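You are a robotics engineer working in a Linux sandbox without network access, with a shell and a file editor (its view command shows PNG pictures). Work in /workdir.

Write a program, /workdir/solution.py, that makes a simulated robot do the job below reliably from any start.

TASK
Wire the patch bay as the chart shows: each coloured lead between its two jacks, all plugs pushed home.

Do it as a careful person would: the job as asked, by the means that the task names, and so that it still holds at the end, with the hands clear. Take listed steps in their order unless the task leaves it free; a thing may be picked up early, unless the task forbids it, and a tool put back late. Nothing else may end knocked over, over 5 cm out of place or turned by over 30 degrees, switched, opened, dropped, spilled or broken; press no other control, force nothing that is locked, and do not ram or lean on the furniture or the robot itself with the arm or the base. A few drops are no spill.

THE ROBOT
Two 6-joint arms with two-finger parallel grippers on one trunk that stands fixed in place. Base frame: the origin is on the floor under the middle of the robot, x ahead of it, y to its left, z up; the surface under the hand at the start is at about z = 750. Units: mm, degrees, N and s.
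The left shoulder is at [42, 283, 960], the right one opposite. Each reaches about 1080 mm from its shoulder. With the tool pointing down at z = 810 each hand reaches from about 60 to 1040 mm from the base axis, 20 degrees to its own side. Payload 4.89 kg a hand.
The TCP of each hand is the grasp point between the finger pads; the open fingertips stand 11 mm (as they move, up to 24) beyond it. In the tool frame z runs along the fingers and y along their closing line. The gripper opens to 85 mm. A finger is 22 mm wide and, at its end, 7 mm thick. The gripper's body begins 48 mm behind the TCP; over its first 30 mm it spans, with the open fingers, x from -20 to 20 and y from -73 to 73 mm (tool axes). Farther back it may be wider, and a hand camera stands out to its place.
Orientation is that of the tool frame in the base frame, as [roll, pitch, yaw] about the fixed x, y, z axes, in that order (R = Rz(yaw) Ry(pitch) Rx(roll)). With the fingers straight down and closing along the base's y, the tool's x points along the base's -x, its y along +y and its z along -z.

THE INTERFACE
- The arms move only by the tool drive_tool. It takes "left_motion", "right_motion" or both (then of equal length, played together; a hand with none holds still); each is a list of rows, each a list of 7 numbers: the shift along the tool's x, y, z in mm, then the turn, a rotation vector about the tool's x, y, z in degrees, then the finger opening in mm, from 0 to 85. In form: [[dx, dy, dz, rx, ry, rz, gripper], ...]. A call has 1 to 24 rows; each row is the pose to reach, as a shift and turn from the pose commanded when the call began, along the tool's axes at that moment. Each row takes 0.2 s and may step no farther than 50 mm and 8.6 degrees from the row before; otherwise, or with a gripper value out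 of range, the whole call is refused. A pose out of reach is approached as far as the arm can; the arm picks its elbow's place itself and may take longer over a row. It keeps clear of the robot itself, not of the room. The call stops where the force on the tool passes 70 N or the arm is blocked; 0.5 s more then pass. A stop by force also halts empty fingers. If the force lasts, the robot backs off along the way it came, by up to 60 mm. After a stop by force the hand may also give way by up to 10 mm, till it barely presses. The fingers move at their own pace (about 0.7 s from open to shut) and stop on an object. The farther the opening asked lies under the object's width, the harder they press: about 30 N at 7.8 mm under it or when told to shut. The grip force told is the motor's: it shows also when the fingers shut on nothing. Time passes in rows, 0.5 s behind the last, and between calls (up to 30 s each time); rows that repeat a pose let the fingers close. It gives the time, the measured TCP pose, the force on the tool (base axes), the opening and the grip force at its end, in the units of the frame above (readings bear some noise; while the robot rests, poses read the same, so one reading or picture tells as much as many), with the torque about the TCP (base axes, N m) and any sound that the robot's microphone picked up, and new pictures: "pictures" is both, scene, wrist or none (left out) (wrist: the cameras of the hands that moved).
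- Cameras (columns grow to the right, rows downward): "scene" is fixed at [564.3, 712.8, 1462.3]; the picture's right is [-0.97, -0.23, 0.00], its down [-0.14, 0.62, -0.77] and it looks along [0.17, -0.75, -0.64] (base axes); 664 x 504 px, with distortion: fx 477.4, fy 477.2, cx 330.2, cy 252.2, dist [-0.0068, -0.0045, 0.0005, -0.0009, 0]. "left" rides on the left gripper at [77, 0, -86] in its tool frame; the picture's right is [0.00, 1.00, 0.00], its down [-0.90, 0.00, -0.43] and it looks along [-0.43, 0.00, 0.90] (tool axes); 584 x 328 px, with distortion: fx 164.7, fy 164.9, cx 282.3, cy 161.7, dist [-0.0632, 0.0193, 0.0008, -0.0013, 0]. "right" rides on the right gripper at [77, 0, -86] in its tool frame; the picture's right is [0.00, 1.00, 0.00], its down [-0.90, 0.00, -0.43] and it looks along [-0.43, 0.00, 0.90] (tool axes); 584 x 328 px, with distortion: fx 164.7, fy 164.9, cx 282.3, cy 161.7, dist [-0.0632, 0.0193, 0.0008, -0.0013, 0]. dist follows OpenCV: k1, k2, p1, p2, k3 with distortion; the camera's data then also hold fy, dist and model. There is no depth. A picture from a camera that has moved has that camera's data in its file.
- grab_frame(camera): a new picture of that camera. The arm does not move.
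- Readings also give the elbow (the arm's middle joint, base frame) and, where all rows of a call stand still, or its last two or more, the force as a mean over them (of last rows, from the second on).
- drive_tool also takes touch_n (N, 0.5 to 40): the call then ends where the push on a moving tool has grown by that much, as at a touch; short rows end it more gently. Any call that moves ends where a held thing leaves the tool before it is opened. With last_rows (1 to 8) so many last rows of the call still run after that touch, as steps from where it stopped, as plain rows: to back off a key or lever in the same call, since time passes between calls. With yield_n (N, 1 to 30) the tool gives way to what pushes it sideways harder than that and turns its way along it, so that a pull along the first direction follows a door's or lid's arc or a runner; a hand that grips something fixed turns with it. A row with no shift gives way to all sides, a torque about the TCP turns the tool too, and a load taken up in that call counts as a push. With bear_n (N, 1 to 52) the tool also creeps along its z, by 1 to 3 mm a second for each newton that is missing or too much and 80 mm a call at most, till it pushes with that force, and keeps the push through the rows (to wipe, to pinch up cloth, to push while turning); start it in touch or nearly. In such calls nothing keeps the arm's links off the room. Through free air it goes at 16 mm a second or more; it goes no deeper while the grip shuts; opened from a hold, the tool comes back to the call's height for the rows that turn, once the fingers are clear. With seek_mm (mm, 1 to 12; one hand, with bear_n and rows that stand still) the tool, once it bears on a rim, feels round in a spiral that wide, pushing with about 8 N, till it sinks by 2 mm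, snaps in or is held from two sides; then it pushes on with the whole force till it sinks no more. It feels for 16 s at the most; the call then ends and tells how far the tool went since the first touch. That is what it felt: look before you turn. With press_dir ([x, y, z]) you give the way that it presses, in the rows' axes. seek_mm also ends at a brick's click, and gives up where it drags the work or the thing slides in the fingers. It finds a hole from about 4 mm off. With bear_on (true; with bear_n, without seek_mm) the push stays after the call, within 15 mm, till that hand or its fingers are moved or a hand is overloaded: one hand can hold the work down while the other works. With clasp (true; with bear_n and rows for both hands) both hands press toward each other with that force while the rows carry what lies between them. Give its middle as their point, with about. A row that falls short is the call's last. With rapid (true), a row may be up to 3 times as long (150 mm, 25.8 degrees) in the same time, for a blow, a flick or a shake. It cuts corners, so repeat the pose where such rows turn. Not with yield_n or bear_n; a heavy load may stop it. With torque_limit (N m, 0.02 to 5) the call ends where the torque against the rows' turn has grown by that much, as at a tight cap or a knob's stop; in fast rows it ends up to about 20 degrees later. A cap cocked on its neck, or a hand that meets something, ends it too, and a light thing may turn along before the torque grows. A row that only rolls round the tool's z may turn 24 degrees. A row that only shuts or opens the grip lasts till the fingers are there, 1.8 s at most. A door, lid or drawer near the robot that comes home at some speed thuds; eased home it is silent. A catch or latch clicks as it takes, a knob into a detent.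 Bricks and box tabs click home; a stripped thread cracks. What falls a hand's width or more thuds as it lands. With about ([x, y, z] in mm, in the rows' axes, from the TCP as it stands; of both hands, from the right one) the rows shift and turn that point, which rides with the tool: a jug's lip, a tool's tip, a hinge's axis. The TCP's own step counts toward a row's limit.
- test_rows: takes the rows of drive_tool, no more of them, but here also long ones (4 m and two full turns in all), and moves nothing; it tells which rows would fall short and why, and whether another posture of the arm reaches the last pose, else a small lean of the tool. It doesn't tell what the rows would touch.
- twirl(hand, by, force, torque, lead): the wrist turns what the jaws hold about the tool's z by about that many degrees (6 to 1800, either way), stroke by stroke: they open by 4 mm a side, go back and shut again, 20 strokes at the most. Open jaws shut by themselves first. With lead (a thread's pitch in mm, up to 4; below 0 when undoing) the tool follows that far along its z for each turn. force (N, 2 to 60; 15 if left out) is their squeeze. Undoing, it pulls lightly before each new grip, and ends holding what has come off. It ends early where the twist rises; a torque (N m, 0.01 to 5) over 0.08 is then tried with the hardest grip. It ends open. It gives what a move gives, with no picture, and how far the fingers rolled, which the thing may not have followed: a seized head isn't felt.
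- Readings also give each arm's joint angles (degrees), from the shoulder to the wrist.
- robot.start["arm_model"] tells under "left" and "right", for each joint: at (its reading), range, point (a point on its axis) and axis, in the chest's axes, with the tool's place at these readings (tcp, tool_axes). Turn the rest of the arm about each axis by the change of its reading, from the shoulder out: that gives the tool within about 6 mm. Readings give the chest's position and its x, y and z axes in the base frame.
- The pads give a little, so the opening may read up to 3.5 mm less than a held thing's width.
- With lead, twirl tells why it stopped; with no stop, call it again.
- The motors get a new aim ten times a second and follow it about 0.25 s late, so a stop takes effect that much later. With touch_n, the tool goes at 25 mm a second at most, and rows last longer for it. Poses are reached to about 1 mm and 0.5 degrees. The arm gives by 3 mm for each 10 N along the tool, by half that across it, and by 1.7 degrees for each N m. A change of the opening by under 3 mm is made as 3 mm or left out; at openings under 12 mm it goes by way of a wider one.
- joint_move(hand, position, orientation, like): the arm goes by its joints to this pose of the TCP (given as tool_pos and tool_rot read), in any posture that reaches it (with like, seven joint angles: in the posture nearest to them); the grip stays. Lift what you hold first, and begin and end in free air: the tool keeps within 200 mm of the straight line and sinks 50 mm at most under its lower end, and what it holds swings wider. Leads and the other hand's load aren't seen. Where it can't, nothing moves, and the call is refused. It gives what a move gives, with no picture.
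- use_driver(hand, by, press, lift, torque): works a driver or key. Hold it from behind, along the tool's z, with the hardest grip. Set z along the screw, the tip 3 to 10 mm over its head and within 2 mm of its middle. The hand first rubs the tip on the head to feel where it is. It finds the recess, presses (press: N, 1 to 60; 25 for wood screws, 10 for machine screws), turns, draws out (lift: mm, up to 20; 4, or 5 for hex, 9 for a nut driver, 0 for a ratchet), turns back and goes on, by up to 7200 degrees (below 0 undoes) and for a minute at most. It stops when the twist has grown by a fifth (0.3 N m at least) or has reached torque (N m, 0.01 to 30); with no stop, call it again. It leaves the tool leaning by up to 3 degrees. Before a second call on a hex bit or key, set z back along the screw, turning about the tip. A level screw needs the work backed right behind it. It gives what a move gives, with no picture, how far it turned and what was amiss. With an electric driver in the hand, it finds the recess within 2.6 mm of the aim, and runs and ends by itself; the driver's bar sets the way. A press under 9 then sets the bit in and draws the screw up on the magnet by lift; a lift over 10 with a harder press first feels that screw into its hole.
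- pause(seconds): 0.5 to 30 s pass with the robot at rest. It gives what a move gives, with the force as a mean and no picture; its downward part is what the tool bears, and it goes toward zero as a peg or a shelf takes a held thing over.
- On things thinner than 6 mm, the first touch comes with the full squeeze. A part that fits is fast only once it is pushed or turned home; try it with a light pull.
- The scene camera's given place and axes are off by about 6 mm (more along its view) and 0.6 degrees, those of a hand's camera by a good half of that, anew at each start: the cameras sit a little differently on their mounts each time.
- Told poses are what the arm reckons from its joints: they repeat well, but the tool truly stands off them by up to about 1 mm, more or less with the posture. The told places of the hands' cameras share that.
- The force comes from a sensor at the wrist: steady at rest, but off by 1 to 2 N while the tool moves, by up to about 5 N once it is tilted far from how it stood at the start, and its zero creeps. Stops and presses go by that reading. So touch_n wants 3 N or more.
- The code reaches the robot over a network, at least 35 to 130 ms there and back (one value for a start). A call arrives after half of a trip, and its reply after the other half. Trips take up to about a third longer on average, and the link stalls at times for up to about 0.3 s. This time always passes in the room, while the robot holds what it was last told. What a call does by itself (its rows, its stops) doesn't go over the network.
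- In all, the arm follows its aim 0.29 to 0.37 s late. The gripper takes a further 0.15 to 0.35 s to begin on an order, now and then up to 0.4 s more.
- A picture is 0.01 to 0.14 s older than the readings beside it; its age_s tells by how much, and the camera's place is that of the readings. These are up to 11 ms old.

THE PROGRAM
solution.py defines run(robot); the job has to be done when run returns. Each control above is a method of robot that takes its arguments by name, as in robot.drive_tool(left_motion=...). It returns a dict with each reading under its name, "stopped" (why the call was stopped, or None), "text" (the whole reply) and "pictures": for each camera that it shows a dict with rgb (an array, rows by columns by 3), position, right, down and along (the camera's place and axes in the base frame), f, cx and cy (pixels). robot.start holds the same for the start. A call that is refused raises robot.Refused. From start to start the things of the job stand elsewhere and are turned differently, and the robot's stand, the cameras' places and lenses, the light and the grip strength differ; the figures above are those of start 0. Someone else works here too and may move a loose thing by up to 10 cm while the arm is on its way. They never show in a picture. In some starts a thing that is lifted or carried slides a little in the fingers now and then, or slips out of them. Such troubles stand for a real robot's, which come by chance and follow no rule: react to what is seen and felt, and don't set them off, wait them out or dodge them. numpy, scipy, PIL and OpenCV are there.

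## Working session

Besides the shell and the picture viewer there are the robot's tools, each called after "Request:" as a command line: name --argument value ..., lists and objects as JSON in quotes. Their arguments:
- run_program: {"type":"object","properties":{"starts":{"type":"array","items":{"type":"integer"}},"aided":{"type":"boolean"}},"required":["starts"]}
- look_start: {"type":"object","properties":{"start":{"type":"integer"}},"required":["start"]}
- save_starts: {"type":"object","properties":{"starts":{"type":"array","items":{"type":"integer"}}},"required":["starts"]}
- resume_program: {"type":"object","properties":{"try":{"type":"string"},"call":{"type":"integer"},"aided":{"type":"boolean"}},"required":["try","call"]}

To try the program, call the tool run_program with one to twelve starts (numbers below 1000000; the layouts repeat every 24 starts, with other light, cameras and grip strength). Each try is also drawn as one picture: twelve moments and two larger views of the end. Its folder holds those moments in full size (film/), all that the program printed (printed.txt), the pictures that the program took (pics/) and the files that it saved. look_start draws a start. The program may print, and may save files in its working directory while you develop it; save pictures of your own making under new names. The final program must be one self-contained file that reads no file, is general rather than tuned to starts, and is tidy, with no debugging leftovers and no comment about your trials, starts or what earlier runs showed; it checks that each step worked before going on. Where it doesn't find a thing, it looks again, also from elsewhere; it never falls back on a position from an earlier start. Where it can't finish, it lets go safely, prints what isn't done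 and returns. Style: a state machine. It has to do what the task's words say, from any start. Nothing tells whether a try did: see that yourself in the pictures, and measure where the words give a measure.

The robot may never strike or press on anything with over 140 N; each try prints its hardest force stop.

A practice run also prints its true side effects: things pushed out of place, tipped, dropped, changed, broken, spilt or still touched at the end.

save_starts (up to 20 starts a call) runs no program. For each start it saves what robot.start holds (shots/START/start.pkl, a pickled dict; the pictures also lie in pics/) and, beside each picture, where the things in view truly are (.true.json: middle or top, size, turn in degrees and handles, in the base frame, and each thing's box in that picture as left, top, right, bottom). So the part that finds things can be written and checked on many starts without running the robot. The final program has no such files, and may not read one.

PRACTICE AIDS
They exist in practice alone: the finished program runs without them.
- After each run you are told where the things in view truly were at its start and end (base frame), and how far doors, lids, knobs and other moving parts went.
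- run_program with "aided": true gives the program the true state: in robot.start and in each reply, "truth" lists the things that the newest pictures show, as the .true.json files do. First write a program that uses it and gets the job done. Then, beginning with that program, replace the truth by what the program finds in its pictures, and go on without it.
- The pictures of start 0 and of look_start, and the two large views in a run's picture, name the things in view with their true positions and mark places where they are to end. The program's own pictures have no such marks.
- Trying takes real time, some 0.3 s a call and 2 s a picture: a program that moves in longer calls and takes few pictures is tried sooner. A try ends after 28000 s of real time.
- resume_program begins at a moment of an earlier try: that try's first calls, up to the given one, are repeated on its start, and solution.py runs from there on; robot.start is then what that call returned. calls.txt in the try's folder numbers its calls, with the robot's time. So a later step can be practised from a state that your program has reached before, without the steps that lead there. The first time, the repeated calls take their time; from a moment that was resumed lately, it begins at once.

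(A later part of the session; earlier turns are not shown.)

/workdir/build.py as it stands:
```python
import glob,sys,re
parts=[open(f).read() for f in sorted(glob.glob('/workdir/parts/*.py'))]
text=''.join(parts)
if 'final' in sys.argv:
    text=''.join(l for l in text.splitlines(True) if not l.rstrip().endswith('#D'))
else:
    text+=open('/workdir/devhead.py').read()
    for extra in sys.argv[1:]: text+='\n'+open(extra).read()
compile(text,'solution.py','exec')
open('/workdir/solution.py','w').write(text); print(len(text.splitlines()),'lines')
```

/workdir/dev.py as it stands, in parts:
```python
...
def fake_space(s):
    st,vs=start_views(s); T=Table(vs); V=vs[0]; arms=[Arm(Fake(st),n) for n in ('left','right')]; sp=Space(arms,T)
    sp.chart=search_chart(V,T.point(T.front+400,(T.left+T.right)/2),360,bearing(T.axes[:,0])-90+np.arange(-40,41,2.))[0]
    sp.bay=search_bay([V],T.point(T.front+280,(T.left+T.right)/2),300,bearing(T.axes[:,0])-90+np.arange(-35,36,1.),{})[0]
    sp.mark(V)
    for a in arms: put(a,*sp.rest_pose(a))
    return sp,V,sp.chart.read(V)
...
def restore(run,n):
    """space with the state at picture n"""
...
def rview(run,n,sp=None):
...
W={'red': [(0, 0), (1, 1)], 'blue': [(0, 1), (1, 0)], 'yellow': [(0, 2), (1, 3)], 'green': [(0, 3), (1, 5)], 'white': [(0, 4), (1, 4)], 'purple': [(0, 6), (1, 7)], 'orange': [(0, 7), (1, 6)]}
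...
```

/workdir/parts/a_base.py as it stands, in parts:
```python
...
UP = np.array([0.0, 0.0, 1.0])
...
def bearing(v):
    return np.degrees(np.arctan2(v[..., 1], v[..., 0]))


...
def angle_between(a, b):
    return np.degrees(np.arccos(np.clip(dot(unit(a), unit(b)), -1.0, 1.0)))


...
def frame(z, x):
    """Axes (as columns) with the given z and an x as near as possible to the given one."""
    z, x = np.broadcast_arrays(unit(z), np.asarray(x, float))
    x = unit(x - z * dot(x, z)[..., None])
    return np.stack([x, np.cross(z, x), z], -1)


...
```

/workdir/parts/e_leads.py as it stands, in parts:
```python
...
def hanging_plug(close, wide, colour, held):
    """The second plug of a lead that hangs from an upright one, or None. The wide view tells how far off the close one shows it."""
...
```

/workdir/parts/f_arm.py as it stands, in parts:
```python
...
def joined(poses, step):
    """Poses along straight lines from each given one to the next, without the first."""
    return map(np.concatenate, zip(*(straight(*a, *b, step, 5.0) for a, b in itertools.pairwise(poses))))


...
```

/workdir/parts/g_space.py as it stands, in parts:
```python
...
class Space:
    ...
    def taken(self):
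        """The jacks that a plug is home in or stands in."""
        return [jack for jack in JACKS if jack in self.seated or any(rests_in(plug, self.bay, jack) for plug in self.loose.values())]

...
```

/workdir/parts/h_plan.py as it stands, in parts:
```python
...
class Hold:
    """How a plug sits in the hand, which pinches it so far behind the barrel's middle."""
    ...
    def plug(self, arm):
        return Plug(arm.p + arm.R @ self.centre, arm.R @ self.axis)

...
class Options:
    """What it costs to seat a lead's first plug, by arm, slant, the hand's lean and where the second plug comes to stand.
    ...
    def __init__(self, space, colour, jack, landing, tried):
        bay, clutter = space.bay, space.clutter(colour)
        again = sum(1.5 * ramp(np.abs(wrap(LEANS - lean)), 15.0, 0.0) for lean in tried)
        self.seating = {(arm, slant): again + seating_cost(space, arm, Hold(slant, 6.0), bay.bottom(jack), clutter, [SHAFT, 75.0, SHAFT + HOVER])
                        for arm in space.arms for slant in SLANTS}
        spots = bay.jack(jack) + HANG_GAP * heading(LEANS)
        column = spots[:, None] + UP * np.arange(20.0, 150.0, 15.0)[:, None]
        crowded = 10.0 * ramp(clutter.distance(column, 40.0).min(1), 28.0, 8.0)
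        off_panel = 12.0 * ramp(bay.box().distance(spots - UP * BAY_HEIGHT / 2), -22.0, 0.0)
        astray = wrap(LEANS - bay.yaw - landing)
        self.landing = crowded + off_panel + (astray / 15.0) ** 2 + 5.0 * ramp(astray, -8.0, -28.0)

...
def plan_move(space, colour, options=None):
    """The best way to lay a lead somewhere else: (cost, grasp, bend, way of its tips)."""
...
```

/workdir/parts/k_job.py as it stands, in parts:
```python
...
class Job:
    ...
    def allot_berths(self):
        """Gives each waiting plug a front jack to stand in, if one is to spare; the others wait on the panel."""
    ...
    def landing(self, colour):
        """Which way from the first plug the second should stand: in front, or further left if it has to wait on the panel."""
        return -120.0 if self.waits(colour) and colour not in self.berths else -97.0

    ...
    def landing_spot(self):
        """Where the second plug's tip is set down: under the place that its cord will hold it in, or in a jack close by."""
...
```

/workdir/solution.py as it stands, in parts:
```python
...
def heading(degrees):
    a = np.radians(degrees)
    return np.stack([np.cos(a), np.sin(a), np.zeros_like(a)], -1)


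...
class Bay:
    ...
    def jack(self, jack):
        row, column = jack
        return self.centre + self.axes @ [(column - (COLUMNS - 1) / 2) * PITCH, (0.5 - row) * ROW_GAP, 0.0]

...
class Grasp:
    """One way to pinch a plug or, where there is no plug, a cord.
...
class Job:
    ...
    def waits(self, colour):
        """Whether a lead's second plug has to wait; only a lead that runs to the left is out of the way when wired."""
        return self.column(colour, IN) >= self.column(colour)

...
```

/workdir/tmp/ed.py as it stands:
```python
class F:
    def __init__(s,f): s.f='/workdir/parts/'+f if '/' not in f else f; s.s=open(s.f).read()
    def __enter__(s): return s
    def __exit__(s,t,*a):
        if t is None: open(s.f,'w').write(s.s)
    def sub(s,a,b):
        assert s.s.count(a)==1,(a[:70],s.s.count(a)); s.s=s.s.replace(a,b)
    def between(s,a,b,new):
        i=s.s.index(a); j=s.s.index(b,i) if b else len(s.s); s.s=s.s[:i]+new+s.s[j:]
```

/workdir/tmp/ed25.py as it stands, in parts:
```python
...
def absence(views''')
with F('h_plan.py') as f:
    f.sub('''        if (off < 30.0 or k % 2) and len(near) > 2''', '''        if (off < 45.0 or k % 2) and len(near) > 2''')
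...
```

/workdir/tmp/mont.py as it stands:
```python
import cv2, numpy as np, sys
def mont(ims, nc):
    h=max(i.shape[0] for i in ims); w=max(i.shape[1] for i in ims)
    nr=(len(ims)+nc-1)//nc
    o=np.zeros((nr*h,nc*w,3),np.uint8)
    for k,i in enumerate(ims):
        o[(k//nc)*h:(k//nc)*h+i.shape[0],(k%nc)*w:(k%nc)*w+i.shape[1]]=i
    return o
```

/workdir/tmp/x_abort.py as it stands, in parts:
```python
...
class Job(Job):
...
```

```bash
cd /workdir/tmp && python3 - <<'E'
from ed import F
with F('h_plan.py') as f:
    f.sub("BAY_HEIGHT / 2), -22.0, 0.0)", "BAY_HEIGHT / 2), -15.0, 0.0)")
E
cat > g2.py <<'E'
from dev import *
import re
msgs=[]
globals()['note']=lambda *a:msgs.append(a)
globals()['against']=lambda *a:''
for d in sorted(glob.glob('/workdir/runs/024_start*')):
    run=d.split('/')[-1]; col=None; out=[]
    for l in open(d+'/log.txt'):
        m=re.match(r'\[ *([\d.]+) c(\d+) p(\d+)\] +(.*)',l)
        if not m: continue
        t=m[4]
        if t.startswith('STATE'): col=t.split()[2]
        if t.startswith('hanging') and col in ('white','purple','orange'):
            n=int(m[3]); res=[]
            for k in (n,n+1):
                sp=restore(run,k); v=rview(run,k,sp)
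                if v.camera.name=='scene': continue
                arm=next(a for a in sp.arms if a.name==v.camera.name)
                sl=min((28.,35.,45.),key=lambda s:angle_between(arm.R@Hold(s,6.).axis,-UP)); held=Hold(sl,6.).plug(arm)
                p=hanging_plug(v,v,col,held)
                if p: r=(p.centre-held.centre)@frame(UP,-arm.R[:,2]); res.append(f'{bearing(r):.0f}/{np.hypot(*r[:2]):.0f}/{-r[2]:.0f}/{p.score:.2f}')
                else: res.append('None')
            out.append(col[0]+' '+' '.join(res))
    print(run[-2:],' | '.join(out),flush=True)
E
cat > g3.py <<'E'
from dev import *
import re
globals()['note']=lambda *a:None
for d in sorted(glob.glob('/workdir/runs/024_start*')):
    run=d.split('/')[-1]
    for l in open(d+'/log.txt'):
        m=re.match(r'\[ *([\d.]+) c(\d+) p(\d+)\] +(.*)',l)
        if m and m[4].startswith('grasp ') and 'cord' in m[4]:
            n=int(m[3]); col=m[4].split()[1]; sp=restore(run,n+1)
            cost,g,b,w=plan_move(sp,col,Options(sp,col,W[col][0],-97.,[]))
            print(run[-2:],' '.join(m[4].split()[1:8]),'->',g and (g.plug is not None,round(g.length),g.slant,g.mirrored,round(g.cost,1),round(cost,1)),flush=True)
E
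cd .. && (./py tmp/g2.py > tmp/g1a.txt 2>&1 & ./py tmp/g3.py > tmp/g1b.txt 2>&1; wait); cat tmp/g1a.txt tmp/g1b.txt
```

```text
   hanging [-42.  -9. -54.] [0.] 0.68 0.68 TRUE along -1.6 off [ 3.9 -5.5  1.1] ang 11.0
   hanging [-48.  21. -78.] [0.] 0.81 0.81 TRUE along 17.9 off [-3.8 22.4 -2.6] ang 11.0
   hanging [-41.  33. -70.] [0.2] 0.96 0.96 -
   hanging [-47.  21. -66.] [0.] 0.94 0.94 -
   hanging [-49.   8. -70.] [0.2] 0.99 0.99 -
   hanging [-46.   7. -66.] [0.2] 0.94 0.94 -
58 w -74/42/54/0.68 -103/52/78/0.81 | p -109/52/70/0.96 -104/51/66/0.94 | o -94/50/70/0.99 -89/46/66/0.94
   hanging [-48.   5. -62.] [0.] 0.66 0.66 TRUE along 2.8 off [-1.4  6.9 -0.8] ang 11.0
   hanging [-48.   0. -62.] [0.] 0.74 0.74 TRUE along 4.4 off [-0.5  1.8 -0.2] ang 10.0
   hanging [-47.  13. -66.] [0.2] 0.99 0.99 -
   hanging [-53.  17. -74.] [0.2] 0.95 0.95 -
   hanging [-42.  24. -66.] [0.] 0.93 0.93 -
   hanging [-41.  21. -66.] [0.2] 1.01 1.01 -
59 w -90/48/62/0.66 -85/48/62/0.74 | p -100/49/66/0.99 -108/56/74/0.95 | o -90/49/66/0.93 -87/46/66/1.01
   hanging [-44.  23. -70.] [0.] 0.72 0.72 TRUE along 5.9 off [-1.1  4.3 -0.6] ang 9.0
   hanging [-42.  34. -74.] [0.2] 0.83 0.83 TRUE along 9.0 off [-1.6 13.1 -1.6] ang 2.4
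   hanging [-34.  42. -78.] [0.2] 0.97 0.97 -
   hanging [-41.  24. -62.] [0.] 0.96 0.96 -
   hanging [-35.  32. -54.] [0.] 0.93 0.93 -
   hanging [-32.  28. -54.] [0.2] 0.95 0.95 -
63 w -98/50/70/0.72 -109/53/74/0.83 | p -106/55/78/0.97 -85/48/62/0.96 | o -71/47/54/0.93 -72/43/54/0.95
   hanging [-38.  38. -74.] [0.] 0.72 0.72 TRUE along 7.0 off [ 0.7  8.5 -1.1] ang 9.0
   hanging [-37.  45. -82.] [0.] 0.82 0.82 TRUE along 12.1 off [ 4.2 15.2 -1.8] ang 9.0
   hanging [-33.  41. -70.] [0.2] 1.0 1.0 -
   hanging [-44.  25. -62.] [0.] 0.94 0.94 -
   hanging [-42.  16. -58.] [0.2] 0.98 0.98 -
   hanging [-44.   9. -54.] [0.2] 1.05 1.05 -
65 w -100/53/74/0.72 -106/58/82/0.82 | p -106/52/70/1.00 -96/50/62/0.94 | o -76/45/58/0.98 -62/45/54/1.05
   hanging [-44.   7. -58.] [0.] 0.68 0.68 TRUE along 2.0 off [ 1.2 -1.5  0.4] ang 11.0
   hanging [-50.  16. -70.] [0.] 0.8 0.8 TRUE along 11.6 off [-8.1 12.8 -2.6] ang 11.0
   hanging [-51.  14. -70.] [0.2] 1.01 1.01 -
   hanging [-52.  20. -74.] [0.2] 0.99 0.99 -
   hanging [-45.  -2. -58.] [0.2] 1.0 1.0 -
   hanging [-48.   5. -62.] [0.] 0.97 0.97 -
67 w -89/45/58/0.68 -108/52/70/0.80 | p -100/52/70/1.01 -106/56/74/0.99 | o -82/45/58/1.00 -87/48/62/0.97
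   hanging [-41.  30. -62.] [0.] 0.7 0.7 TRUE along 4.5 off [ 0.6  6.9 -1. ] ang 10.0
   hanging [-43.  12. -58.] [0.] 0.78 0.78 TRUE along 0.8 off [-0.   3.6 -0.4] ang 11.0
   hanging [-25.  20. -58.] [0.2] 1.04 1.04 -
   hanging [-29.   9. -58.] [0.2] 1.03 1.03 -
   hanging [-45.  23. -54.] [0.] 0.99 0.99 -
   hanging [-18.  36. -54.] [0.2] 0.92 0.92 -
   hanging [ -6.  29. -54.] [0.] 0.77 0.77 -
   hanging [  -2.  -42. -130.] [0.] 0.57 0.57 -
   hanging [-27.  27. -58.] [0.2] 1.01 1.01 -
   hanging [-27.  22. -54.] [0.2] 0.99 0.99 -
68 w -100/50/62/0.70 -100/45/58/0.78 | p -109/33/58/1.04 -103/30/58/1.03 | o -72/50/54/0.99 -108/40/54/0.92 | o -147/30/54/0.77 -3/42/130/0.57 | o -90/38/58/1.01 -84/35/54/0.99
   hanging [-45.   7. -62.] [0.] 0.69 0.69 TRUE along 7.4 off [-0.6  4.5 -0.6] ang 11.0
   hanging [-47.   7. -62.] [0.2] 0.82 0.82 TRUE along 5.7 off [-1.2  8.4 -1. ] ang 3.7
   hanging [-41.  11. -62.] [0.2] 1.0 1.0 -
   hanging [-41.  11. -58.] [0.2] 0.94 0.94 -
   hanging [-38.  19. -50.] [0.2] 0.88 0.88 -
   hanging [-36.  23. -58.] [0.2] 1.02 1.02 -
   hanging [-55.   3. -54.] [0.] 0.98 0.98 -
   hanging [-57.   9. -58.] [0.] 1.0 1.0 -
69 w -89/45/62/0.69 -94/48/62/0.82 | p -85/43/62/1.00 -80/42/58/0.94 | o -73/42/50/0.88 -77/42/58/1.02 | o -48/55/54/0.98 -49/58/58/1.00
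   hanging [-44.  -7. -58.] [0.] 0.73 0.73 TRUE along 1.1 off [0.6 1.  0.1] ang 11.0
   hanging [-49.   8. -70.] [0.2] 0.83 0.83 TRUE along 10.1 off [-5.5 16.2 -1.9] ang 1.4
   hanging [-44.  32. -78.] [0.2] 0.96 0.96 -
   hanging [-46.  24. -78.] [0.2] 0.93 0.93 -
   hanging [ -6.  61. -94.] [0.2] 0.0 0.0 -
   hanging [  2. -40. -42.] [0.] 0.63 0.63 -
   hanging [-23.  53. -90.] [0.2] 0.86 0.86 -
   hanging [-25.  49. -90.] [0.2] 0.76 0.76 -
   hanging [-38.  31. -86.] [0.2] 1.03 1.03 -
   hanging [-39.  28. -82.] [0.2] 1.03 1.03 -
   hanging [ -49.  -19. -114.] [0.2] 0.95 0.95 -
   hanging [-35.   9. -86.] [0.2] 0.92 0.92 -
   hanging [  15.   39. -142.] [0.2] 0.94 0.94 -
   hanging [-44.  -5. -78.] [0.2] -0.03 -0.03 -
   hanging [  31.   28. -154.] [0.] 0.76 0.76 -
   hanging [  19.   37. -118.] [0.] 0.71 0.71 -
   hanging [  25.   34. -146.] [0.2] 0.83 0.83 -
   hanging [-35.  16. -94.] [0.] 0.93 0.93 -
74 w -81/45/58/0.73 -99/50/70/0.83 | p -111/55/78/0.96 -107/52/78/0.93 | o None 3/40/42/0.63 | o -96/58/90/0.86 -93/55/90/0.76 | o -84/49/86/1.03 -81/48/82/1.03 | o -24/52/114/0.95 -30/37/86/0.92 | o -126/42/142/0.94 None | o -138/42/154/0.76 -142/42/118/0.71 | o -141/42/146/0.83 -39/39/94/0.93
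   hanging [-41. -18. -70.] [0.] 0.66 0.66 TRUE along 16.0 off [-12.8  11.   -1.8] ang 11.0
   hanging [-47.  -7. -70.] [0.2] 0.85 0.85 TRUE along 15.1 off [-12.9  16.1  -2.2] ang 0.7
   hanging [-43. -17. -66.] [0.2] 1.01 1.01 -
   hanging [-41. -24. -58.] [0.2] 0.93 0.93 -
   hanging [-39. -23. -62.] [0.2] 1.01 1.01 -
   hanging [-41. -18. -62.] [0.2] 0.99 0.99 -
75 w -91/45/70/0.66 -96/47/70/0.85 | p -89/46/66/1.01 -80/47/58/0.93 | o -85/45/62/1.01 -86/45/62/0.99
   hanging [-45.  12. -66.] [0.] 0.65 0.65 TRUE along 9.9 off [-1.8  9.1 -1.3] ang 11.0
   hanging [-43. -19. -46.] [0.] 0.71 0.71 TRUE along -9.8 off [  4.1 -18.6   2.5] ang 11.0
   hanging [-50.  19. -74.] [0.2] 0.97 0.97 -
   hanging [ -3. -50. -46.] [0.] 0.58 0.58 -
   hanging [-48.  16. -74.] [0.2] 0.99 0.99 -
   hanging [ -5. -51. -74.] [0.] 0.61 0.61 -
   hanging [-53.  20. -78.] [0.2] 0.95 0.95 -
   hanging [-56.  28. -90.] [0.2] 0.91 0.91 -
   hanging [-38.  25. -58.] [0.2] 0.94 0.94 -
   hanging [-35.  28. -62.] [0.2] 0.95 0.95 -
   hanging [-52.  -5. -54.] [0.] 0.94 0.94 -
   hanging [-52.  -3. -58.] [0.] 0.97 0.97 -
77 w -95/46/66/0.65 -61/47/46/0.71 | p -106/53/74/0.97 -3/50/46/0.58 | p -103/51/74/0.99 -6/51/74/0.61 | p -106/57/78/0.95 -112/63/90/0.91 | o -78/45/58/0.94 -84/45/62/0.95 | o -54/52/54/0.94 -57/52/58/0.97
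   hanging [-44.  -7. -54.] [0.] 0.66 0.66 TRUE along -1.0 off [ 1.9 -2.9  0.5] ang 11.0
   hanging [-47.  13. -66.] [0.] 0.79 0.79 TRUE along 7.9 off [-1.9  8.9 -1.2] ang 11.0
   hanging [-51.  17. -74.] [0.2] 0.99 0.99 -
   hanging [-48.  10. -66.] [0.2] 0.85 0.85 -
   hanging [-45.  15. -58.] [0.] 0.96 0.96 -
   hanging [-40.  15. -58.] [0.2] 1.01 1.01 -
78 w -76/45/54/0.66 -90/49/66/0.79 | p -103/53/74/0.99 -97/49/66/0.85 | o -78/47/58/0.96 -81/42/58/1.01
   hanging [-47.  -7. -54.] [0.] 0.65 0.65 TRUE along -0.4 off [-0.7 -0.9 -0.1] ang 11.0
   hanging [-47.  -2. -58.] [0.] 0.77 0.77 TRUE along 3.7 off [-1.5  3.  -0.5] ang 11.0
   hanging [-50.   8. -74.] [0.2] 1.0 1.0 -
   hanging [-49.  10. -70.] [0.2] 0.97 0.97 -
   hanging [-37.  42. -74.] [0.2] 0.93 0.93 -
   hanging [-34.  42. -78.] [0.2] 1.03 1.03 -
79 w -76/48/54/0.65 -82/48/58/0.77 | p -94/51/74/1.00 -87/50/70/0.97 | o -108/56/74/0.93 -111/55/78/1.03
58 blue right cord 213 42 False 14.0 -> (False, 213, 42, False, 20.1, 22.4)
58 yellow right cord 209 58 True 5.2 -> (False, 228, 58, True, 11.0, 12.4)
59 blue right cord 210 32 False 15.6 -> (False, 210, 32, False, 21.9, 35.3)
59 yellow right cord 209 58 True 5.7 -> (False, 209, 58, True, 12.1, 15.2)
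63 blue right cord 225 32 False 11.8 -> (False, 225, 32, False, 17.4, 24.9)
63 yellow right cord 210 42 False 6.2 -> (False, 210, 42, False, 12.5, 15.3)
65 blue right cord 219 42 False 7.4 -> (False, 219, 42, False, 13.3, 16.8)
67 blue right cord 217 42 False 7.9 -> (False, 217, 42, False, 13.9, 16.9)
67 yellow right cord 213 42 False 5.7 -> (False, 235, 55, False, 10.0, 13.0)
68 blue right cord 219 42 False 9.2 -> (False, 219, 42, False, 15.1, 17.7)
68 purple right cord 243 72 True 7.1 -> (False, 251, 70, False, 4.0, 6.4)
69 blue right cord 216 55 False 10.3 -> (False, 216, 55, False, 16.4, 20.0)
69 yellow right cord 219 58 True 10.5 -> (False, 233, 42, False, 14.3, 16.3)
74 blue right cord 225 42 False 7.8 -> (False, 225, 42, False, 13.4, 15.1)
74 green left cord 209 72 True 5.8 -> (False, 249, 72, True, 4.8, 7.3)
75 blue left cord 236 55 False 6.2 -> (False, 243, 55, False, 4.9, 7.5)
77 blue right cord 212 42 False 16.6 -> (False, 212, 42, False, 22.9, 29.3)
77 yellow right cord 223 58 True 7.5 -> (False, 223, 58, True, 13.2, 15.7)
77 purple right cord 231 58 True 5.6 -> (False, 244, 58, True, 3.7, 15.6)
78 blue right cord 217 58 True 5.1 -> (False, 217, 58, True, 11.1, 13.5)
78 yellow right cord 240 42 False 6.3 -> (False, 240, 42, False, 5.5, 7.6)
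79 yellow right cord 211 58 True 5.5 -> (False, 244, 42, False, 3.8, 6.6)
79 blue right cord 214 58 True 6.1 -> (False, 214, 58, True, 12.2, 14.1)
```

```bash
cd /workdir && python3 build.py tmp/x_abort.py && (python3 -m pyflakes solution.py 2>&1 | head); cat > tmp/g4.py <<'E'
from dev import *
j=Job.__new__(Job); j.wiring=W; j.allot_berths(); print(j.berths,[ (c,j.waits(c),j.landing(c)) for c in W])
j.setbacks=collections.Counter(); j.urgent=[]; j.stowed={'red','yellow','green','purple'}; print(sorted(W,key=j.turn))
sp,V,_=fake_space(0); j.space=sp; j.colour='yellow'; j.jack=(0,2); j.lean=sp.bay.yaw-8
j.grasp=Grasp(sp.arms[0],None,np.zeros(3),heading(0.),-UP,np.array([0,47.,0]),35.,6.); print(j.grasp.side,(j.landing_spot()-sp.bay.jack(j.jack))@sp.bay.axes)
j.grasp.rest=-j.grasp.rest; print(j.grasp.side,(j.landing_spot()-sp.bay.jack(j.jack))@sp.bay.axes); print(sp.taken())
a,b=joined([(np.zeros(3),np.eye(3)),(np.ones(3)*10,np.eye(3)),(np.ones(3)*20,np.eye(3))],4.); print(a.shape,b.shape)
E
./py tmp/g4.py
```

```text
2906 lines
python3.13: No module named pyflakes
{'yellow': (1, 2), 'green': (1, 3), 'purple': (1, 5)} [('red', True, -120.0), ('blue', False, -97.0), ('yellow', True, -97.0), ('green', True, -97.0), ('white', False, -97.0), ('purple', True, -97.0), ('orange', False, -97.0)]
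['blue', 'red', 'white', 'orange', 'purple', 'green', 'yellow']
90.0 [ 8.21121296 58.42581606  0.        ]
-90.0 [  0. -64.   0.]
[]
(10, 3) (10, 3, 3)
```

Request:
run_program --starts '[98,101,103,105,106,107,111,113,115,116,117,118]' --aided true

```text
start 98: the program ran to its end; ended at 3186 s after 1384 calls; force stops 0; side effects: none; picture: runs/025_start98/film.png
truly, at the start (base frame, mm): red lead middle [660.0, 152.0, 762.0]; red plug middle [641.0, 243.0, 757.0], turned 180.0 degrees; red plug middle [681.0, 244.0, 757.0], turned 180.0 degrees; blue lead middle [836.0, -457.0, 762.0]; blue plug middle [928.0, -450.0, 757.0], turned 82.0 degrees; blue plug middle [923.0, -490.0, 757.0], turned 82.0 degrees; yellow lead middle [834.0, -360.0, 755.0]; yellow plug middle [928.0, -365.0, 757.0], turned 73.0 degrees; yellow plug middle [919.0, -405.0, 757.0], turned 74.0 degrees; green lead middle [805.0, 350.0, 760.0]; green plug middle [713.0, 370.0, 757.0], turned -114.0 degrees; green plug middle [731.0, 411.0, 759.0], turned -126.0 degrees; white lead middle [943.0, 185.0, 762.0]; white plug middle [851.0, 203.0, 757.0], turned -112.0 degrees; white plug middle [865.0, 240.0, 757.0], turned -112.0 degrees; purple lead middle [724.0, -364.0, 762.0]
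truly, at the end (base frame, mm): red lead middle [845.0, 53.0, 899.0]; red plug middle [866.0, 83.0, 809.0], turned 71.0 degrees; red plug middle [810.0, 32.0, 809.0], turned 122.0 degrees; blue lead middle [838.0, 51.0, 898.0]; blue plug middle [873.0, 44.0, 809.0], turned 70.0 degrees; blue plug middle [803.0, 71.0, 809.0], turned 81.0 degrees; yellow lead middle [850.0, -17.0, 900.0]; yellow plug middle [880.0, 4.0, 809.0], turned 85.0 degrees; yellow plug middle [824.0, -47.0, 809.0], turned 65.0 degrees; green lead middle [872.0, -84.0, 898.0]; green plug middle [887.0, -35.0, 809.0], turned 66.0 degrees; green plug middle [839.0, -125.0, 809.0], turned 86.0 degrees; white lead middle [864.0, -86.0, 900.0]; white plug middle [895.0, -74.0, 809.0], turned 75.0 degrees; white plug middle [832.0, -86.0, 809.0], turned 66.0 degrees; purple lead middle [892.0, -192.0, 889.0]

start 101: the program ran to its end; ended at 3187 s after 1501 calls; force stops 0; side effects: none; picture: runs/025_start101/film.png
truly, at the start (base frame, mm): red lead middle [782.0, 111.0, 762.0]; red plug middle [726.0, 184.0, 757.0], turned -154.0 degrees; red plug middle [761.0, 202.0, 757.0], turned -154.0 degrees; blue lead middle [846.0, -563.0, 762.0]; blue plug middle [926.0, -514.0, 757.0], turned 109.0 degrees; blue plug middle [940.0, -552.0, 757.0], turned 109.0 degrees; yellow lead middle [694.0, -426.0, 762.0]; yellow plug middle [786.0, -433.0, 757.0], turned 74.0 degrees; yellow plug middle [776.0, -471.0, 757.0], turned 74.0 degrees; green lead middle [932.0, 302.0, 762.0]; green plug middle [840.0, 285.0, 757.0], turned -91.0 degrees; green plug middle [840.0, 325.0, 757.0], turned -91.0 degrees; white lead middle [940.0, 183.0, 762.0]; white plug middle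 [864.0, 130.0, 757.0], turned -66.0 degrees; white plug middle [847.0, 166.0, 757.0], turned -66.0 degrees; purple lead middle [874.0, -388.0, 762.0]
truly, at the end (base frame, mm): red lead middle [857.0, 8.0, 899.0]; red plug middle [875.0, 41.0, 809.0], turned 73.0 degrees; red plug middle [825.0, -15.0, 809.0], turned 92.0 degrees; blue lead middle [849.0, 11.0, 899.0]; blue plug middle [887.0, 3.0, 809.0], turned 59.0 degrees; blue plug middle [814.0, 23.0, 809.0], turned 63.0 degrees; yellow lead middle [878.0, -69.0, 900.0]; yellow plug middle [898.0, -36.0, 809.0], turned 69.0 degrees; yellow plug middle [847.0, -92.0, 809.0], turned 72.0 degrees; green lead middle [897.0, -131.0, 897.0]; green plug middle [909.0, -75.0, 809.0], turned 77.0 degrees; green plug middle [869.0, -169.0, 809.0], turned 93.0 degrees; white lead middle [892.0, -134.0, 896.0]; white plug middle [920.0, -113.0, 809.0], turned 63.0 degrees; white plug middle [858.0, -130.0, 809.0], turned 54.0 degrees; purple lead middle [942.0, -239.0, 878.0]

start 103: the program ran to its end; ended at 2781 s after 1254 calls; force stops 0; side effects: none; picture: runs/025_start103/film.png
truly, at the start (base frame, mm): red lead middle [750.0, 134.0, 762.0]; red plug middle [713.0, 219.0, 757.0], turned -168.0 degrees; red plug middle [752.0, 228.0, 757.0], turned -167.0 degrees; blue lead middle [910.0, -480.0, 755.0]; blue plug middle [986.0, -425.0, 757.0], turned 112.0 degrees; blue plug middle [1004.0, -462.0, 757.0], turned 113.0 degrees; yellow lead middle [828.0, -504.0, 760.0]; yellow plug middle [915.0, -537.0, 757.0], turned 62.0 degrees; yellow plug middle [885.0, -583.0, 759.0], turned 37.0 degrees; green lead middle [938.0, 305.0, 763.0]; green plug middle [843.0, 286.0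, 757.0], turned -91.0 degrees; green plug middle [855.0, 357.0, 757.0], turned -106.0 degrees; white lead middle [911.0, 194.0, 762.0]; white plug middle [819.0, 182.0, 757.0], turned -94.0 degrees; white plug middle [821.0, 222.0, 757.0], turned -93.0 degrees; purple lead middle [679.0, -302.0, 762.0]
truly, at the end (base frame, mm): red lead middle [863.0, 38.0, 899.0]; red plug middle [883.0, 69.0, 809.0], turned 63.0 degrees; red plug middle [829.0, 17.0, 809.0], turned 88.0 degrees; blue lead middle [858.0, 49.0, 900.0]; blue plug middle [891.0, 30.0, 809.0], turned 86.0 degrees; blue plug middle [821.0, 56.0, 809.0], turned 65.0 degrees; yellow lead middle [878.0, -40.0, 900.0]; yellow plug middle [900.0, -9.0, 809.0], turned 69.0 degrees; yellow plug middle [845.0, -61.0, 809.0], turned 81.0 degrees; green lead middle [894.0, -98.0, 898.0]; green plug middle [908.0, -48.0, 809.0], turned 70.0 degrees; green plug middle [862.0, -139.0, 809.0], turned 74.0 degrees; white lead middle [886.0, -100.0, 900.0]; white plug middle [916.0, -87.0, 809.0], turned 76.0 degrees; white plug middle [853.0, -100.0, 809.0], turned 73.0 degrees; purple lead middle [911.0, -197.0, 900.0]

start 105: the program ran to its end; ended at 3382 s after 1571 calls; force stops 0; side effects: none; picture: runs/025_start105/film.png
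truly, at the start (base frame, mm): red lead middle [682.0, 97.0, 762.0]; red plug middle [667.0, 189.0, 757.0], turned 177.0 degrees; red plug middle [707.0, 188.0, 757.0], turned 177.0 degrees; blue lead middle [734.0, -500.0, 762.0]; blue plug middle [824.0, -524.0, 757.0], turned 64.0 degrees; blue plug middle [807.0, -560.0, 757.0], turned 64.0 degrees; yellow lead middle [826.0, -475.0, 762.0]; yellow plug middle [918.0, -464.0, 757.0], turned 86.0 degrees; yellow plug middle [916.0, -504.0, 757.0], turned 86.0 degrees; green lead middle [932.0, 302.0, 762.0]; green plug middle [840.0, 285.0, 757.0], turned -91.0 degrees; green plug middle [840.0, 325.0, 757.0], turned -91.0 degrees; white lead middle [981.0, 167.0, 762.0]; white plug middle [902.0, 119.0, 757.0], turned -70.0 degrees; white plug middle [888.0, 156.0, 757.0], turned -70.0 degrees; purple lead middle [754.0, -375.0, 762.0]
truly, at the end (base frame, mm): red lead middle [862.0, 11.0, 900.0]; red plug middle [891.0, 31.0, 809.0], turned 70.0 degrees; red plug middle [831.0, -15.0, 809.0], turned 166.0 degrees; blue lead middle [868.0, -5.0, 896.0]; blue plug middle [895.0, -9.0, 809.0], turned 67.0 degrees; blue plug middle [828.0, 24.0, 809.0], turned 85.0 degrees; yellow lead middle [874.0, -75.0, 900.0]; yellow plug middle [899.0, -49.0, 809.0], turned 82.0 degrees; yellow plug middle [839.0, -95.0, 809.0], turned 77.0 degrees; green lead middle [885.0, -136.0, 898.0]; green plug middle [903.0, -89.0, 809.0], turned 71.0 degrees; green plug middle [848.0, -174.0, 809.0], turned 85.0 degrees; white lead middle [875.0, -138.0, 900.0]; white plug middle [907.0, -128.0, 809.0], turned 64.0 degrees; white plug middle [844.0, -135.0, 809.0], turned 45.0 degrees; purple lead middle [889.0, -237.0,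 900.0]

start 106: the program ran to its end; ended at 2792 s after 1281 calls; force stops 0; side effects: none; picture: runs/025_start106/film.png
truly, at the start (base frame, mm): red lead middle [634.0, 230.0, 762.0]; red plug middle [671.0, 315.0, 757.0], turned 145.0 degrees; red plug middle [704.0, 293.0, 757.0], turned 145.0 degrees; blue lead middle [703.0, -617.0, 762.0]; blue plug middle [784.0, -572.0, 757.0], turned 107.0 degrees; blue plug middle [796.0, -610.0, 757.0], turned 107.0 degrees; yellow lead middle [797.0, -501.0, 762.0]; yellow plug middle [889.0, -489.0, 757.0], turned 86.0 degrees; yellow plug middle [887.0, -529.0, 757.0], turned 86.0 degrees; green lead middle [882.0, 253.0, 762.0]; green plug middle [790.0, 235.0, 757.0], turned -91.0 degrees; green plug middle [790.0, 275.0, 757.0], turned -91.0 degrees; white lead middle [988.0, 152.0, 762.0]; white plug middle [898.0, 130.0, 757.0], turned -88.0 degrees; white plug middle [896.0, 170.0, 757.0], turned -88.0 degrees; purple lead middle [785.0, -355.0, 762.0]
truly, at the end (base frame, mm): red lead middle [834.0, 8.0, 899.0]; red plug middle [806.0, -20.0, 809.0], turned -9.0 degrees; red plug middle [864.0, 28.0, 809.0], turned -96.0 degrees; blue lead middle [828.0, 6.0, 898.0]; blue plug middle [870.0, -11.0, 809.0], turned 88.0 degrees; blue plug middle [801.0, 20.0, 809.0], turned 40.0 degrees; yellow lead middle [851.0, -79.0, 900.0]; yellow plug middle [875.0, -51.0, 809.0], turned 82.0 degrees; yellow plug middle [817.0, -99.0, 809.0], turned 83.0 degrees; green lead middle [862.0, -138.0, 898.0]; green plug middle [880.0, -91.0, 809.0], turned 78.0 degrees; green plug middle [828.0, -178.0, 809.0], turned 91.0 degrees; white lead middle [855.0, -140.0, 900.0]; white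 plug middle [886.0, -130.0, 809.0], turned 89.0 degrees; white plug middle [822.0, -138.0, 809.0], turned 73.0 degrees; purple lead middle [873.0, -238.0, 900.0]

start 107: the program ran to its end; ended at 2806 s after 1339 calls; force stops 0; side effects: none; picture: runs/025_start107/film.png
truly, at the start (base frame, mm): red lead middle [699.0, 181.0, 762.0]; red plug middle [698.0, 274.0, 757.0], turned 168.0 degrees; red plug middle [737.0, 266.0, 757.0], turned 169.0 degrees; blue lead middle [673.0, -566.0, 762.0]; blue plug middle [755.0, -521.0, 757.0], turned 106.0 degrees; blue plug middle [767.0, -559.0, 757.0], turned 107.0 degrees; yellow lead middle [872.0, -494.0, 762.0]; yellow plug middle [963.0, -473.0, 757.0], turned 91.0 degrees; yellow plug middle [964.0, -513.0, 757.0], turned 91.0 degrees; green lead middle [932.0, 302.0, 762.0]; green plug middle [840.0, 285.0, 757.0], turned -91.0 degrees; green plug middle [840.0, 325.0, 757.0], turned -91.0 degrees; white lead middle [982.0, 212.0, 762.0]; white plug middle [889.0, 198.0, 757.0], turned -93.0 degrees; white plug middle [891.0, 238.0, 757.0], turned -93.0 degrees; purple lead middle [799.0, -348.0, 762.0]
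truly, at the end (base frame, mm): red lead middle [844.0, 21.0, 899.0]; red plug middle [861.0, 54.0, 809.0], turned 72.0 degrees; red plug middle [813.0, -4.0, 809.0], turned 110.0 degrees; blue lead middle [832.0, 24.0, 898.0]; blue plug middle [874.0, 16.0, 809.0], turned 72.0 degrees; blue plug middle [800.0, 33.0, 809.0], turned 42.0 degrees; yellow lead middle [867.0, -56.0, 900.0]; yellow plug middle [886.0, -22.0, 809.0], turned 63.0 degrees; yellow plug middle [838.0, -80.0, 809.0], turned 60.0 degrees; green lead middle [891.0, -111.0, 898.0]; green plug middle [899.0, -60.0, 809.0], turned 78.0 degrees; green plug middle [864.0, -156.0, 809.0], turned 99.0 degrees; white lead middle [881.0, -114.0, 901.0]; white plug middle [912.0, -98.0, 809.0], turned 61.0 degrees; white plug middle [851.0, -118.0, 809.0], turned 49.0 degrees; purple lead middle [919.0, -208.0, 900.0]

start 111: the program ran to its end; ended at 2799 s after 1299 calls; force stops 0; side effects: none; picture: runs/025_start111/film.png
truly, at the start (base frame, mm): red lead middle [691.0, 167.0, 754.0]; red plug middle [683.0, 260.0, 757.0], turned 172.0 degrees; red plug middle [723.0, 256.0, 757.0], turned 174.0 degrees; blue lead middle [696.0, -539.0, 761.0]; blue plug middle [786.0, -517.0, 757.0], turned 97.0 degrees; blue plug middle [789.0, -557.0, 757.0], turned 93.0 degrees; yellow lead middle [796.0, -515.0, 757.0]; yellow plug middle [876.0, -465.0, 757.0], turned 109.0 degrees; yellow plug middle [890.0, -502.0, 757.0], turned 110.0 degrees; green lead middle [882.0, 302.0, 762.0]; green plug middle [790.0, 285.0, 757.0], turned -91.0 degrees; green plug middle [790.0, 325.0, 757.0], turned -91.0 degrees; white lead middle [827.0, 105.0, 758.0]; white plug middle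 [739.0, 139.0, 757.0], turned -130.0 degrees; white plug middle [761.0, 173.0, 757.0], turned -123.0 degrees; purple lead middle [622.0, -376.0, 762.0]
truly, at the end (base frame, mm): red lead middle [835.0, 16.0, 900.0]; red plug middle [869.0, 29.0, 809.0], turned 88.0 degrees; red plug middle [802.0, -5.0, 809.0], turned 172.0 degrees; blue lead middle [838.0, 4.0, 898.0]; blue plug middle [866.0, -11.0, 809.0], turned 62.0 degrees; blue plug middle [806.0, 35.0, 809.0], turned 58.0 degrees; yellow lead middle [824.0, -61.0, 899.0]; yellow plug middle [863.0, -51.0, 809.0], turned 92.0 degrees; yellow plug middle [795.0, -85.0, 809.0], turned 70.0 degrees; green lead middle [830.0, -132.0, 898.0]; green plug middle [859.0, -91.0, 809.0], turned 65.0 degrees; green plug middle [788.0, -164.0, 809.0], turned 79.0 degrees; white lead middle [823.0, -128.0, 901.0]; white plug middle [855.0, -130.0, 809.0], turned 85.0 degrees; white plug middle [792.0, -125.0, 809.0], turned 80.0 degrees; purple lead middle [819.0, -234.0, 900.0]

start 113: the program ran to its end; ended at 506 s after 247 calls; force stops 0; side effects: none; picture: runs/025_start113/film.png
truly, at the start (base frame, mm): red lead middle [631.0, 42.0, 762.0]; red plug middle [621.0, 134.0, 757.0], turned 174.0 degrees; red plug middle [660.0, 131.0, 757.0], turned 174.0 degrees; blue lead middle [733.0, -641.0, 762.0]; blue plug middle [802.0, -579.0, 757.0], turned 120.0 degrees; blue plug middle [823.0, -613.0, 757.0], turned 120.0 degrees; yellow lead middle [807.0, -496.0, 762.0]; yellow plug middle [899.0, -487.0, 757.0], turned 84.0 degrees; yellow plug middle [896.0, -527.0, 757.0], turned 85.0 degrees; green lead middle [882.0, 252.0, 762.0]; green plug middle [790.0, 235.0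, 757.0], turned -91.0 degrees; green plug middle [790.0, 275.0, 757.0], turned -91.0 degrees; white lead middle [866.0, 116.0, 758.0]; white plug middle [775.0, 143.0, 757.0], turned -122.0 degrees; white plug middle [794.0, 178.0, 757.0], turned -119.0 degrees; purple lead middle [792.0, -433.0, 762.0]
truly, at the end (base frame, mm): red lead middle [883.0, 19.0, 900.0]; red plug middle [919.0, 34.0, 809.0], turned 24.0 degrees; red plug middle [846.0, 14.0, 809.0], turned 29.0 degrees; blue lead middle [733.0, -641.0, 762.0]; blue plug middle [802.0, -579.0, 757.0], turned 120.0 degrees; blue plug middle [823.0, -613.0, 757.0], turned 120.0 degrees; yellow lead middle [807.0, -497.0, 762.0]; yellow plug middle [899.0, -487.0, 757.0], turned 85.0 degrees; yellow plug middle [897.0, -527.0, 757.0], turned 85.0 degrees; green lead middle [882.0, 252.0, 762.0]; green plug middle [790.0, 235.0, 757.0], turned -91.0 degrees; green plug middle [790.0, 275.0, 757.0], turned -91.0 degrees; white lead middle [866.0, 116.0, 758.0]; white plug middle [775.0, 143.0, 757.0], turned -122.0 degrees; white plug middle [794.0, 178.0, 757.0], turned -119.0 degrees; purple lead middle [792.0, -433.0, 762.0]

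start 115: the program ran to its end; ended at 975 s after 453 calls; force stops 0; side effects: green patch lead is still touched; picture: runs/025_start115/film.png
truly, at the start (base frame, mm): red lead middle [654.0, 38.0, 762.0]; red plug middle [641.0, 130.0, 757.0], turned 176.0 degrees; red plug middle [681.0, 128.0, 757.0], turned 176.0 degrees; blue lead middle [882.0, -628.0, 762.0]; blue plug middle [960.0, -577.0, 757.0], turned 111.0 degrees; blue plug middle [975.0, -614.0, 757.0], turned 111.0 degrees; yellow lead middle [850.0, -519.0, 762.0]; yellow plug middle [937.0, -485.0, 757.0], turned 100.0 degrees; yellow plug middle [945.0, -524.0, 757.0], turned 100.0 degrees; green lead middle [882.0, 252.0, 762.0]; green plug middle [790.0, 235.0, 757.0], turned -91.0 degrees; green plug middle [790.0, 275.0, 757.0], turned -91.0 degrees; white lead middle [943.0, 215.0, 762.0]; white plug middle [875.0, 151.0, 757.0], turned -58.0 degrees; white plug middle [853.0, 184.0, 757.0], turned -58.0 degrees; purple lead middle [613.0, -395.0, 762.0]
truly, at the end (base frame, mm): red lead middle [811.0, 17.0, 899.0]; red plug middle [831.0, 49.0, 809.0], turned 49.0 degrees; red plug middle [778.0, -4.0, 809.0], turned 94.0 degrees; blue lead middle [801.0, 21.0, 898.0]; blue plug middle [840.0, 11.0, 809.0], turned 68.0 degrees; blue plug middle [769.0, 35.0, 809.0], turned 62.0 degrees; yellow lead middle [850.0, -519.0, 762.0]; yellow plug middle [937.0, -485.0, 757.0], turned 100.0 degrees; yellow plug middle [944.0, -524.0, 757.0], turned 101.0 degrees; green lead middle [839.0, -59.0, 886.0]; green plug middle [858.0, -67.0, 809.0], turned 67.0 degrees; green plug middle [770.0, -98.0, 811.0], turned 48.0 degrees; white lead middle [943.0, 215.0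, 762.0]; white plug middle [875.0, 151.0, 757.0], turned -58.0 degrees; white plug middle [853.0, 184.0, 757.0], turned -58.0 degrees; orange lead middle [856.0, 351.0, 762.0]

start 116: the program ran to its end; ended at 147 s after 77 calls; force stops 0; side effects: none; picture: runs/025_start116/film.png
truly, at the start (base frame, mm): red lead middle [724.0, 232.0, 762.0]; red plug middle [668.0, 306.0, 757.0], turned -154.0 degrees; red plug middle [704.0, 324.0, 757.0], turned -154.0 degrees; blue lead middle [892.0, -543.0, 762.0]; blue plug middle [979.0, -511.0, 757.0], turned 97.0 degrees; blue plug middle [985.0, -551.0, 757.0], turned 98.0 degrees; yellow lead middle [887.0, -391.0, 754.0]; yellow plug middle [980.0, -412.0, 757.0], turned 60.0 degrees; yellow plug middle [962.0, -447.0, 757.0], turned 60.0 degrees; green lead middle [932.0, 302.0, 762.0]; green plug middle [840.0, 285.0, 757.0], turned -91.0 degrees; green plug middle [840.0, 325.0, 757.0], turned -91.0 degrees; white lead middle [914.0, 208.0, 762.0]; white plug middle [853.0, 138.0, 757.0], turned -53.0 degrees; white plug middle [828.0, 169.0, 757.0], turned -53.0 degrees; purple lead middle [804.0, -331.0, 762.0]
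truly, at the end (base frame, mm): red lead middle [724.0, 232.0, 762.0]; red plug middle [668.0, 306.0, 757.0], turned -154.0 degrees; red plug middle [704.0, 324.0, 757.0], turned -154.0 degrees; blue lead middle [892.0, -543.0, 762.0]; blue plug middle [979.0, -511.0, 757.0], turned 97.0 degrees; blue plug middle [985.0, -551.0, 757.0], turned 98.0 degrees; yellow lead middle [887.0, -391.0, 754.0]; yellow plug middle [980.0, -412.0, 757.0], turned 60.0 degrees; yellow plug middle [962.0, -447.0, 757.0], turned 60.0 degrees; green lead middle [932.0, 302.0, 762.0]; green plug middle [840.0, 285.0, 757.0], turned -91.0 degrees; green plug middle [840.0, 325.0, 757.0], turned -91.0 degrees; white lead middle [914.0, 208.0, 762.0]; white plug middle [853.0, 138.0, 757.0], turned -53.0 degrees; white plug middle [828.0, 169.0, 757.0], turned -53.0 degrees; purple lead middle [804.0, -331.0, 762.0]
Not done: the bay or the chart could not be made out, so no lead is wired.

start 117: the program ran to its end; ended at 2856 s after 1395 calls; force stops 0; side effects: none; picture: runs/025_start117/film.png
truly, at the start (base frame, mm): red lead middle [674.0, 272.0, 762.0]; red plug middle [630.0, 354.0, 757.0], turned -163.0 degrees; red plug middle [668.0, 366.0, 757.0], turned -163.0 degrees; blue lead middle [852.0, -458.0, 762.0]; blue plug middle [942.0, -433.0, 757.0], turned 94.0 degrees; blue plug middle [945.0, -473.0, 757.0], turned 94.0 degrees; yellow lead middle [726.0, -403.0, 762.0]; yellow plug middle [817.0, -386.0, 757.0], turned 90.0 degrees; yellow plug middle [817.0, -426.0, 757.0], turned 90.0 degrees; green lead middle [882.0, 352.0, 762.0]; green plug middle [790.0, 335.0, 757.0], turned -91.0 degrees; green plug middle [790.0, 375.0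, 757.0], turned -91.0 degrees; white lead middle [896.0, 212.0, 762.0]; white plug middle [809.0, 178.0, 757.0], turned -80.0 degrees; white plug middle [802.0, 217.0, 757.0], turned -80.0 degrees; purple lead middle [687.0, -356.0, 762.0]
truly, at the end (base frame, mm): red lead middle [815.0, 82.0, 899.0]; red plug middle [843.0, 101.0, 809.0], turned 74.0 degrees; red plug middle [783.0, 55.0, 809.0], turned -172.0 degrees; blue lead middle [818.0, 63.0, 894.0]; blue plug middle [847.0, 61.0, 809.0], turned 78.0 degrees; blue plug middle [780.0, 95.0, 809.0], turned 65.0 degrees; yellow lead middle [825.0, -5.0, 900.0]; yellow plug middle [851.0, 21.0, 809.0], turned 86.0 degrees; yellow plug middle [790.0, -25.0, 809.0], turned 80.0 degrees; green lead middle [835.0, -66.0, 898.0]; green plug middle [854.0, -19.0, 809.0], turned 74.0 degrees; green plug middle [798.0, -104.0, 809.0], turned 68.0 degrees; white lead middle [826.0, -68.0, 900.0]; white plug middle [858.0, -59.0, 809.0], turned 68.0 degrees; white plug middle [794.0, -65.0, 809.0], turned 62.0 degrees; purple lead middle [840.0, -167.0, 900.0]

start 118: the program ran to its end; ended at 2625 s after 1217 calls; force stops 0; side effects: none; picture: runs/025_start118/film.png
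truly, at the start (base frame, mm): red lead middle [717.0, 201.0, 762.0]; red plug middle [671.0, 281.0, 757.0], turned -162.0 degrees; red plug middle [709.0, 295.0, 757.0], turned -162.0 degrees; blue lead middle [795.0, -517.0, 762.0]; blue plug middle [888.0, -519.0, 757.0], turned 78.0 degrees; blue plug middle [880.0, -559.0, 757.0], turned 78.0 degrees; yellow lead middle [768.0, -458.0, 762.0]; yellow plug middle [858.0, -436.0, 757.0], turned 93.0 degrees; yellow plug middle [861.0, -476.0, 757.0], turned 94.0 degrees; green lead middle [932.0, 302.0, 762.0]; green plug middle [840.0, 285.0, 757.0], turned -91.0 degrees; green plug middle [840.0, 325.0, 757.0], turned -91.0 degrees; white lead middle [1028.0, 183.0, 762.0]; white plug middle [943.0, 147.0, 757.0], turned -78.0 degrees; white plug middle [934.0, 186.0, 757.0], turned -78.0 degrees; purple lead middle [799.0, -294.0, 762.0]
truly, at the end (base frame, mm): red lead middle [861.0, 39.0, 900.0]; red plug middle [892.0, 55.0, 809.0], turned 68.0 degrees; red plug middle [830.0, 12.0, 809.0], turned 174.0 degrees; blue lead middle [868.0, 26.0, 897.0]; blue plug middle [894.0, 15.0, 809.0], turned 81.0 degrees; blue plug middle [829.0, 52.0, 809.0], turned 70.0 degrees; yellow lead middle [868.0, -50.0, 900.0]; yellow plug middle [895.0, -25.0, 809.0], turned 71.0 degrees; yellow plug middle [833.0, -68.0, 809.0], turned 64.0 degrees; green lead middle [874.0, -111.0, 898.0]; green plug middle [897.0, -65.0, 809.0], turned 71.0 degrees; green plug middle [836.0, -147.0, 809.0], turned 67.0 degrees; white lead middle [867.0, -112.0, 900.0]; white plug middle [898.0, -105.0, 809.0], turned 77.0 degrees; white plug middle [834.0, -107.0, 809.0], turned 75.0 degrees; purple lead middle [875.0, -212.0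, 900.0]
```

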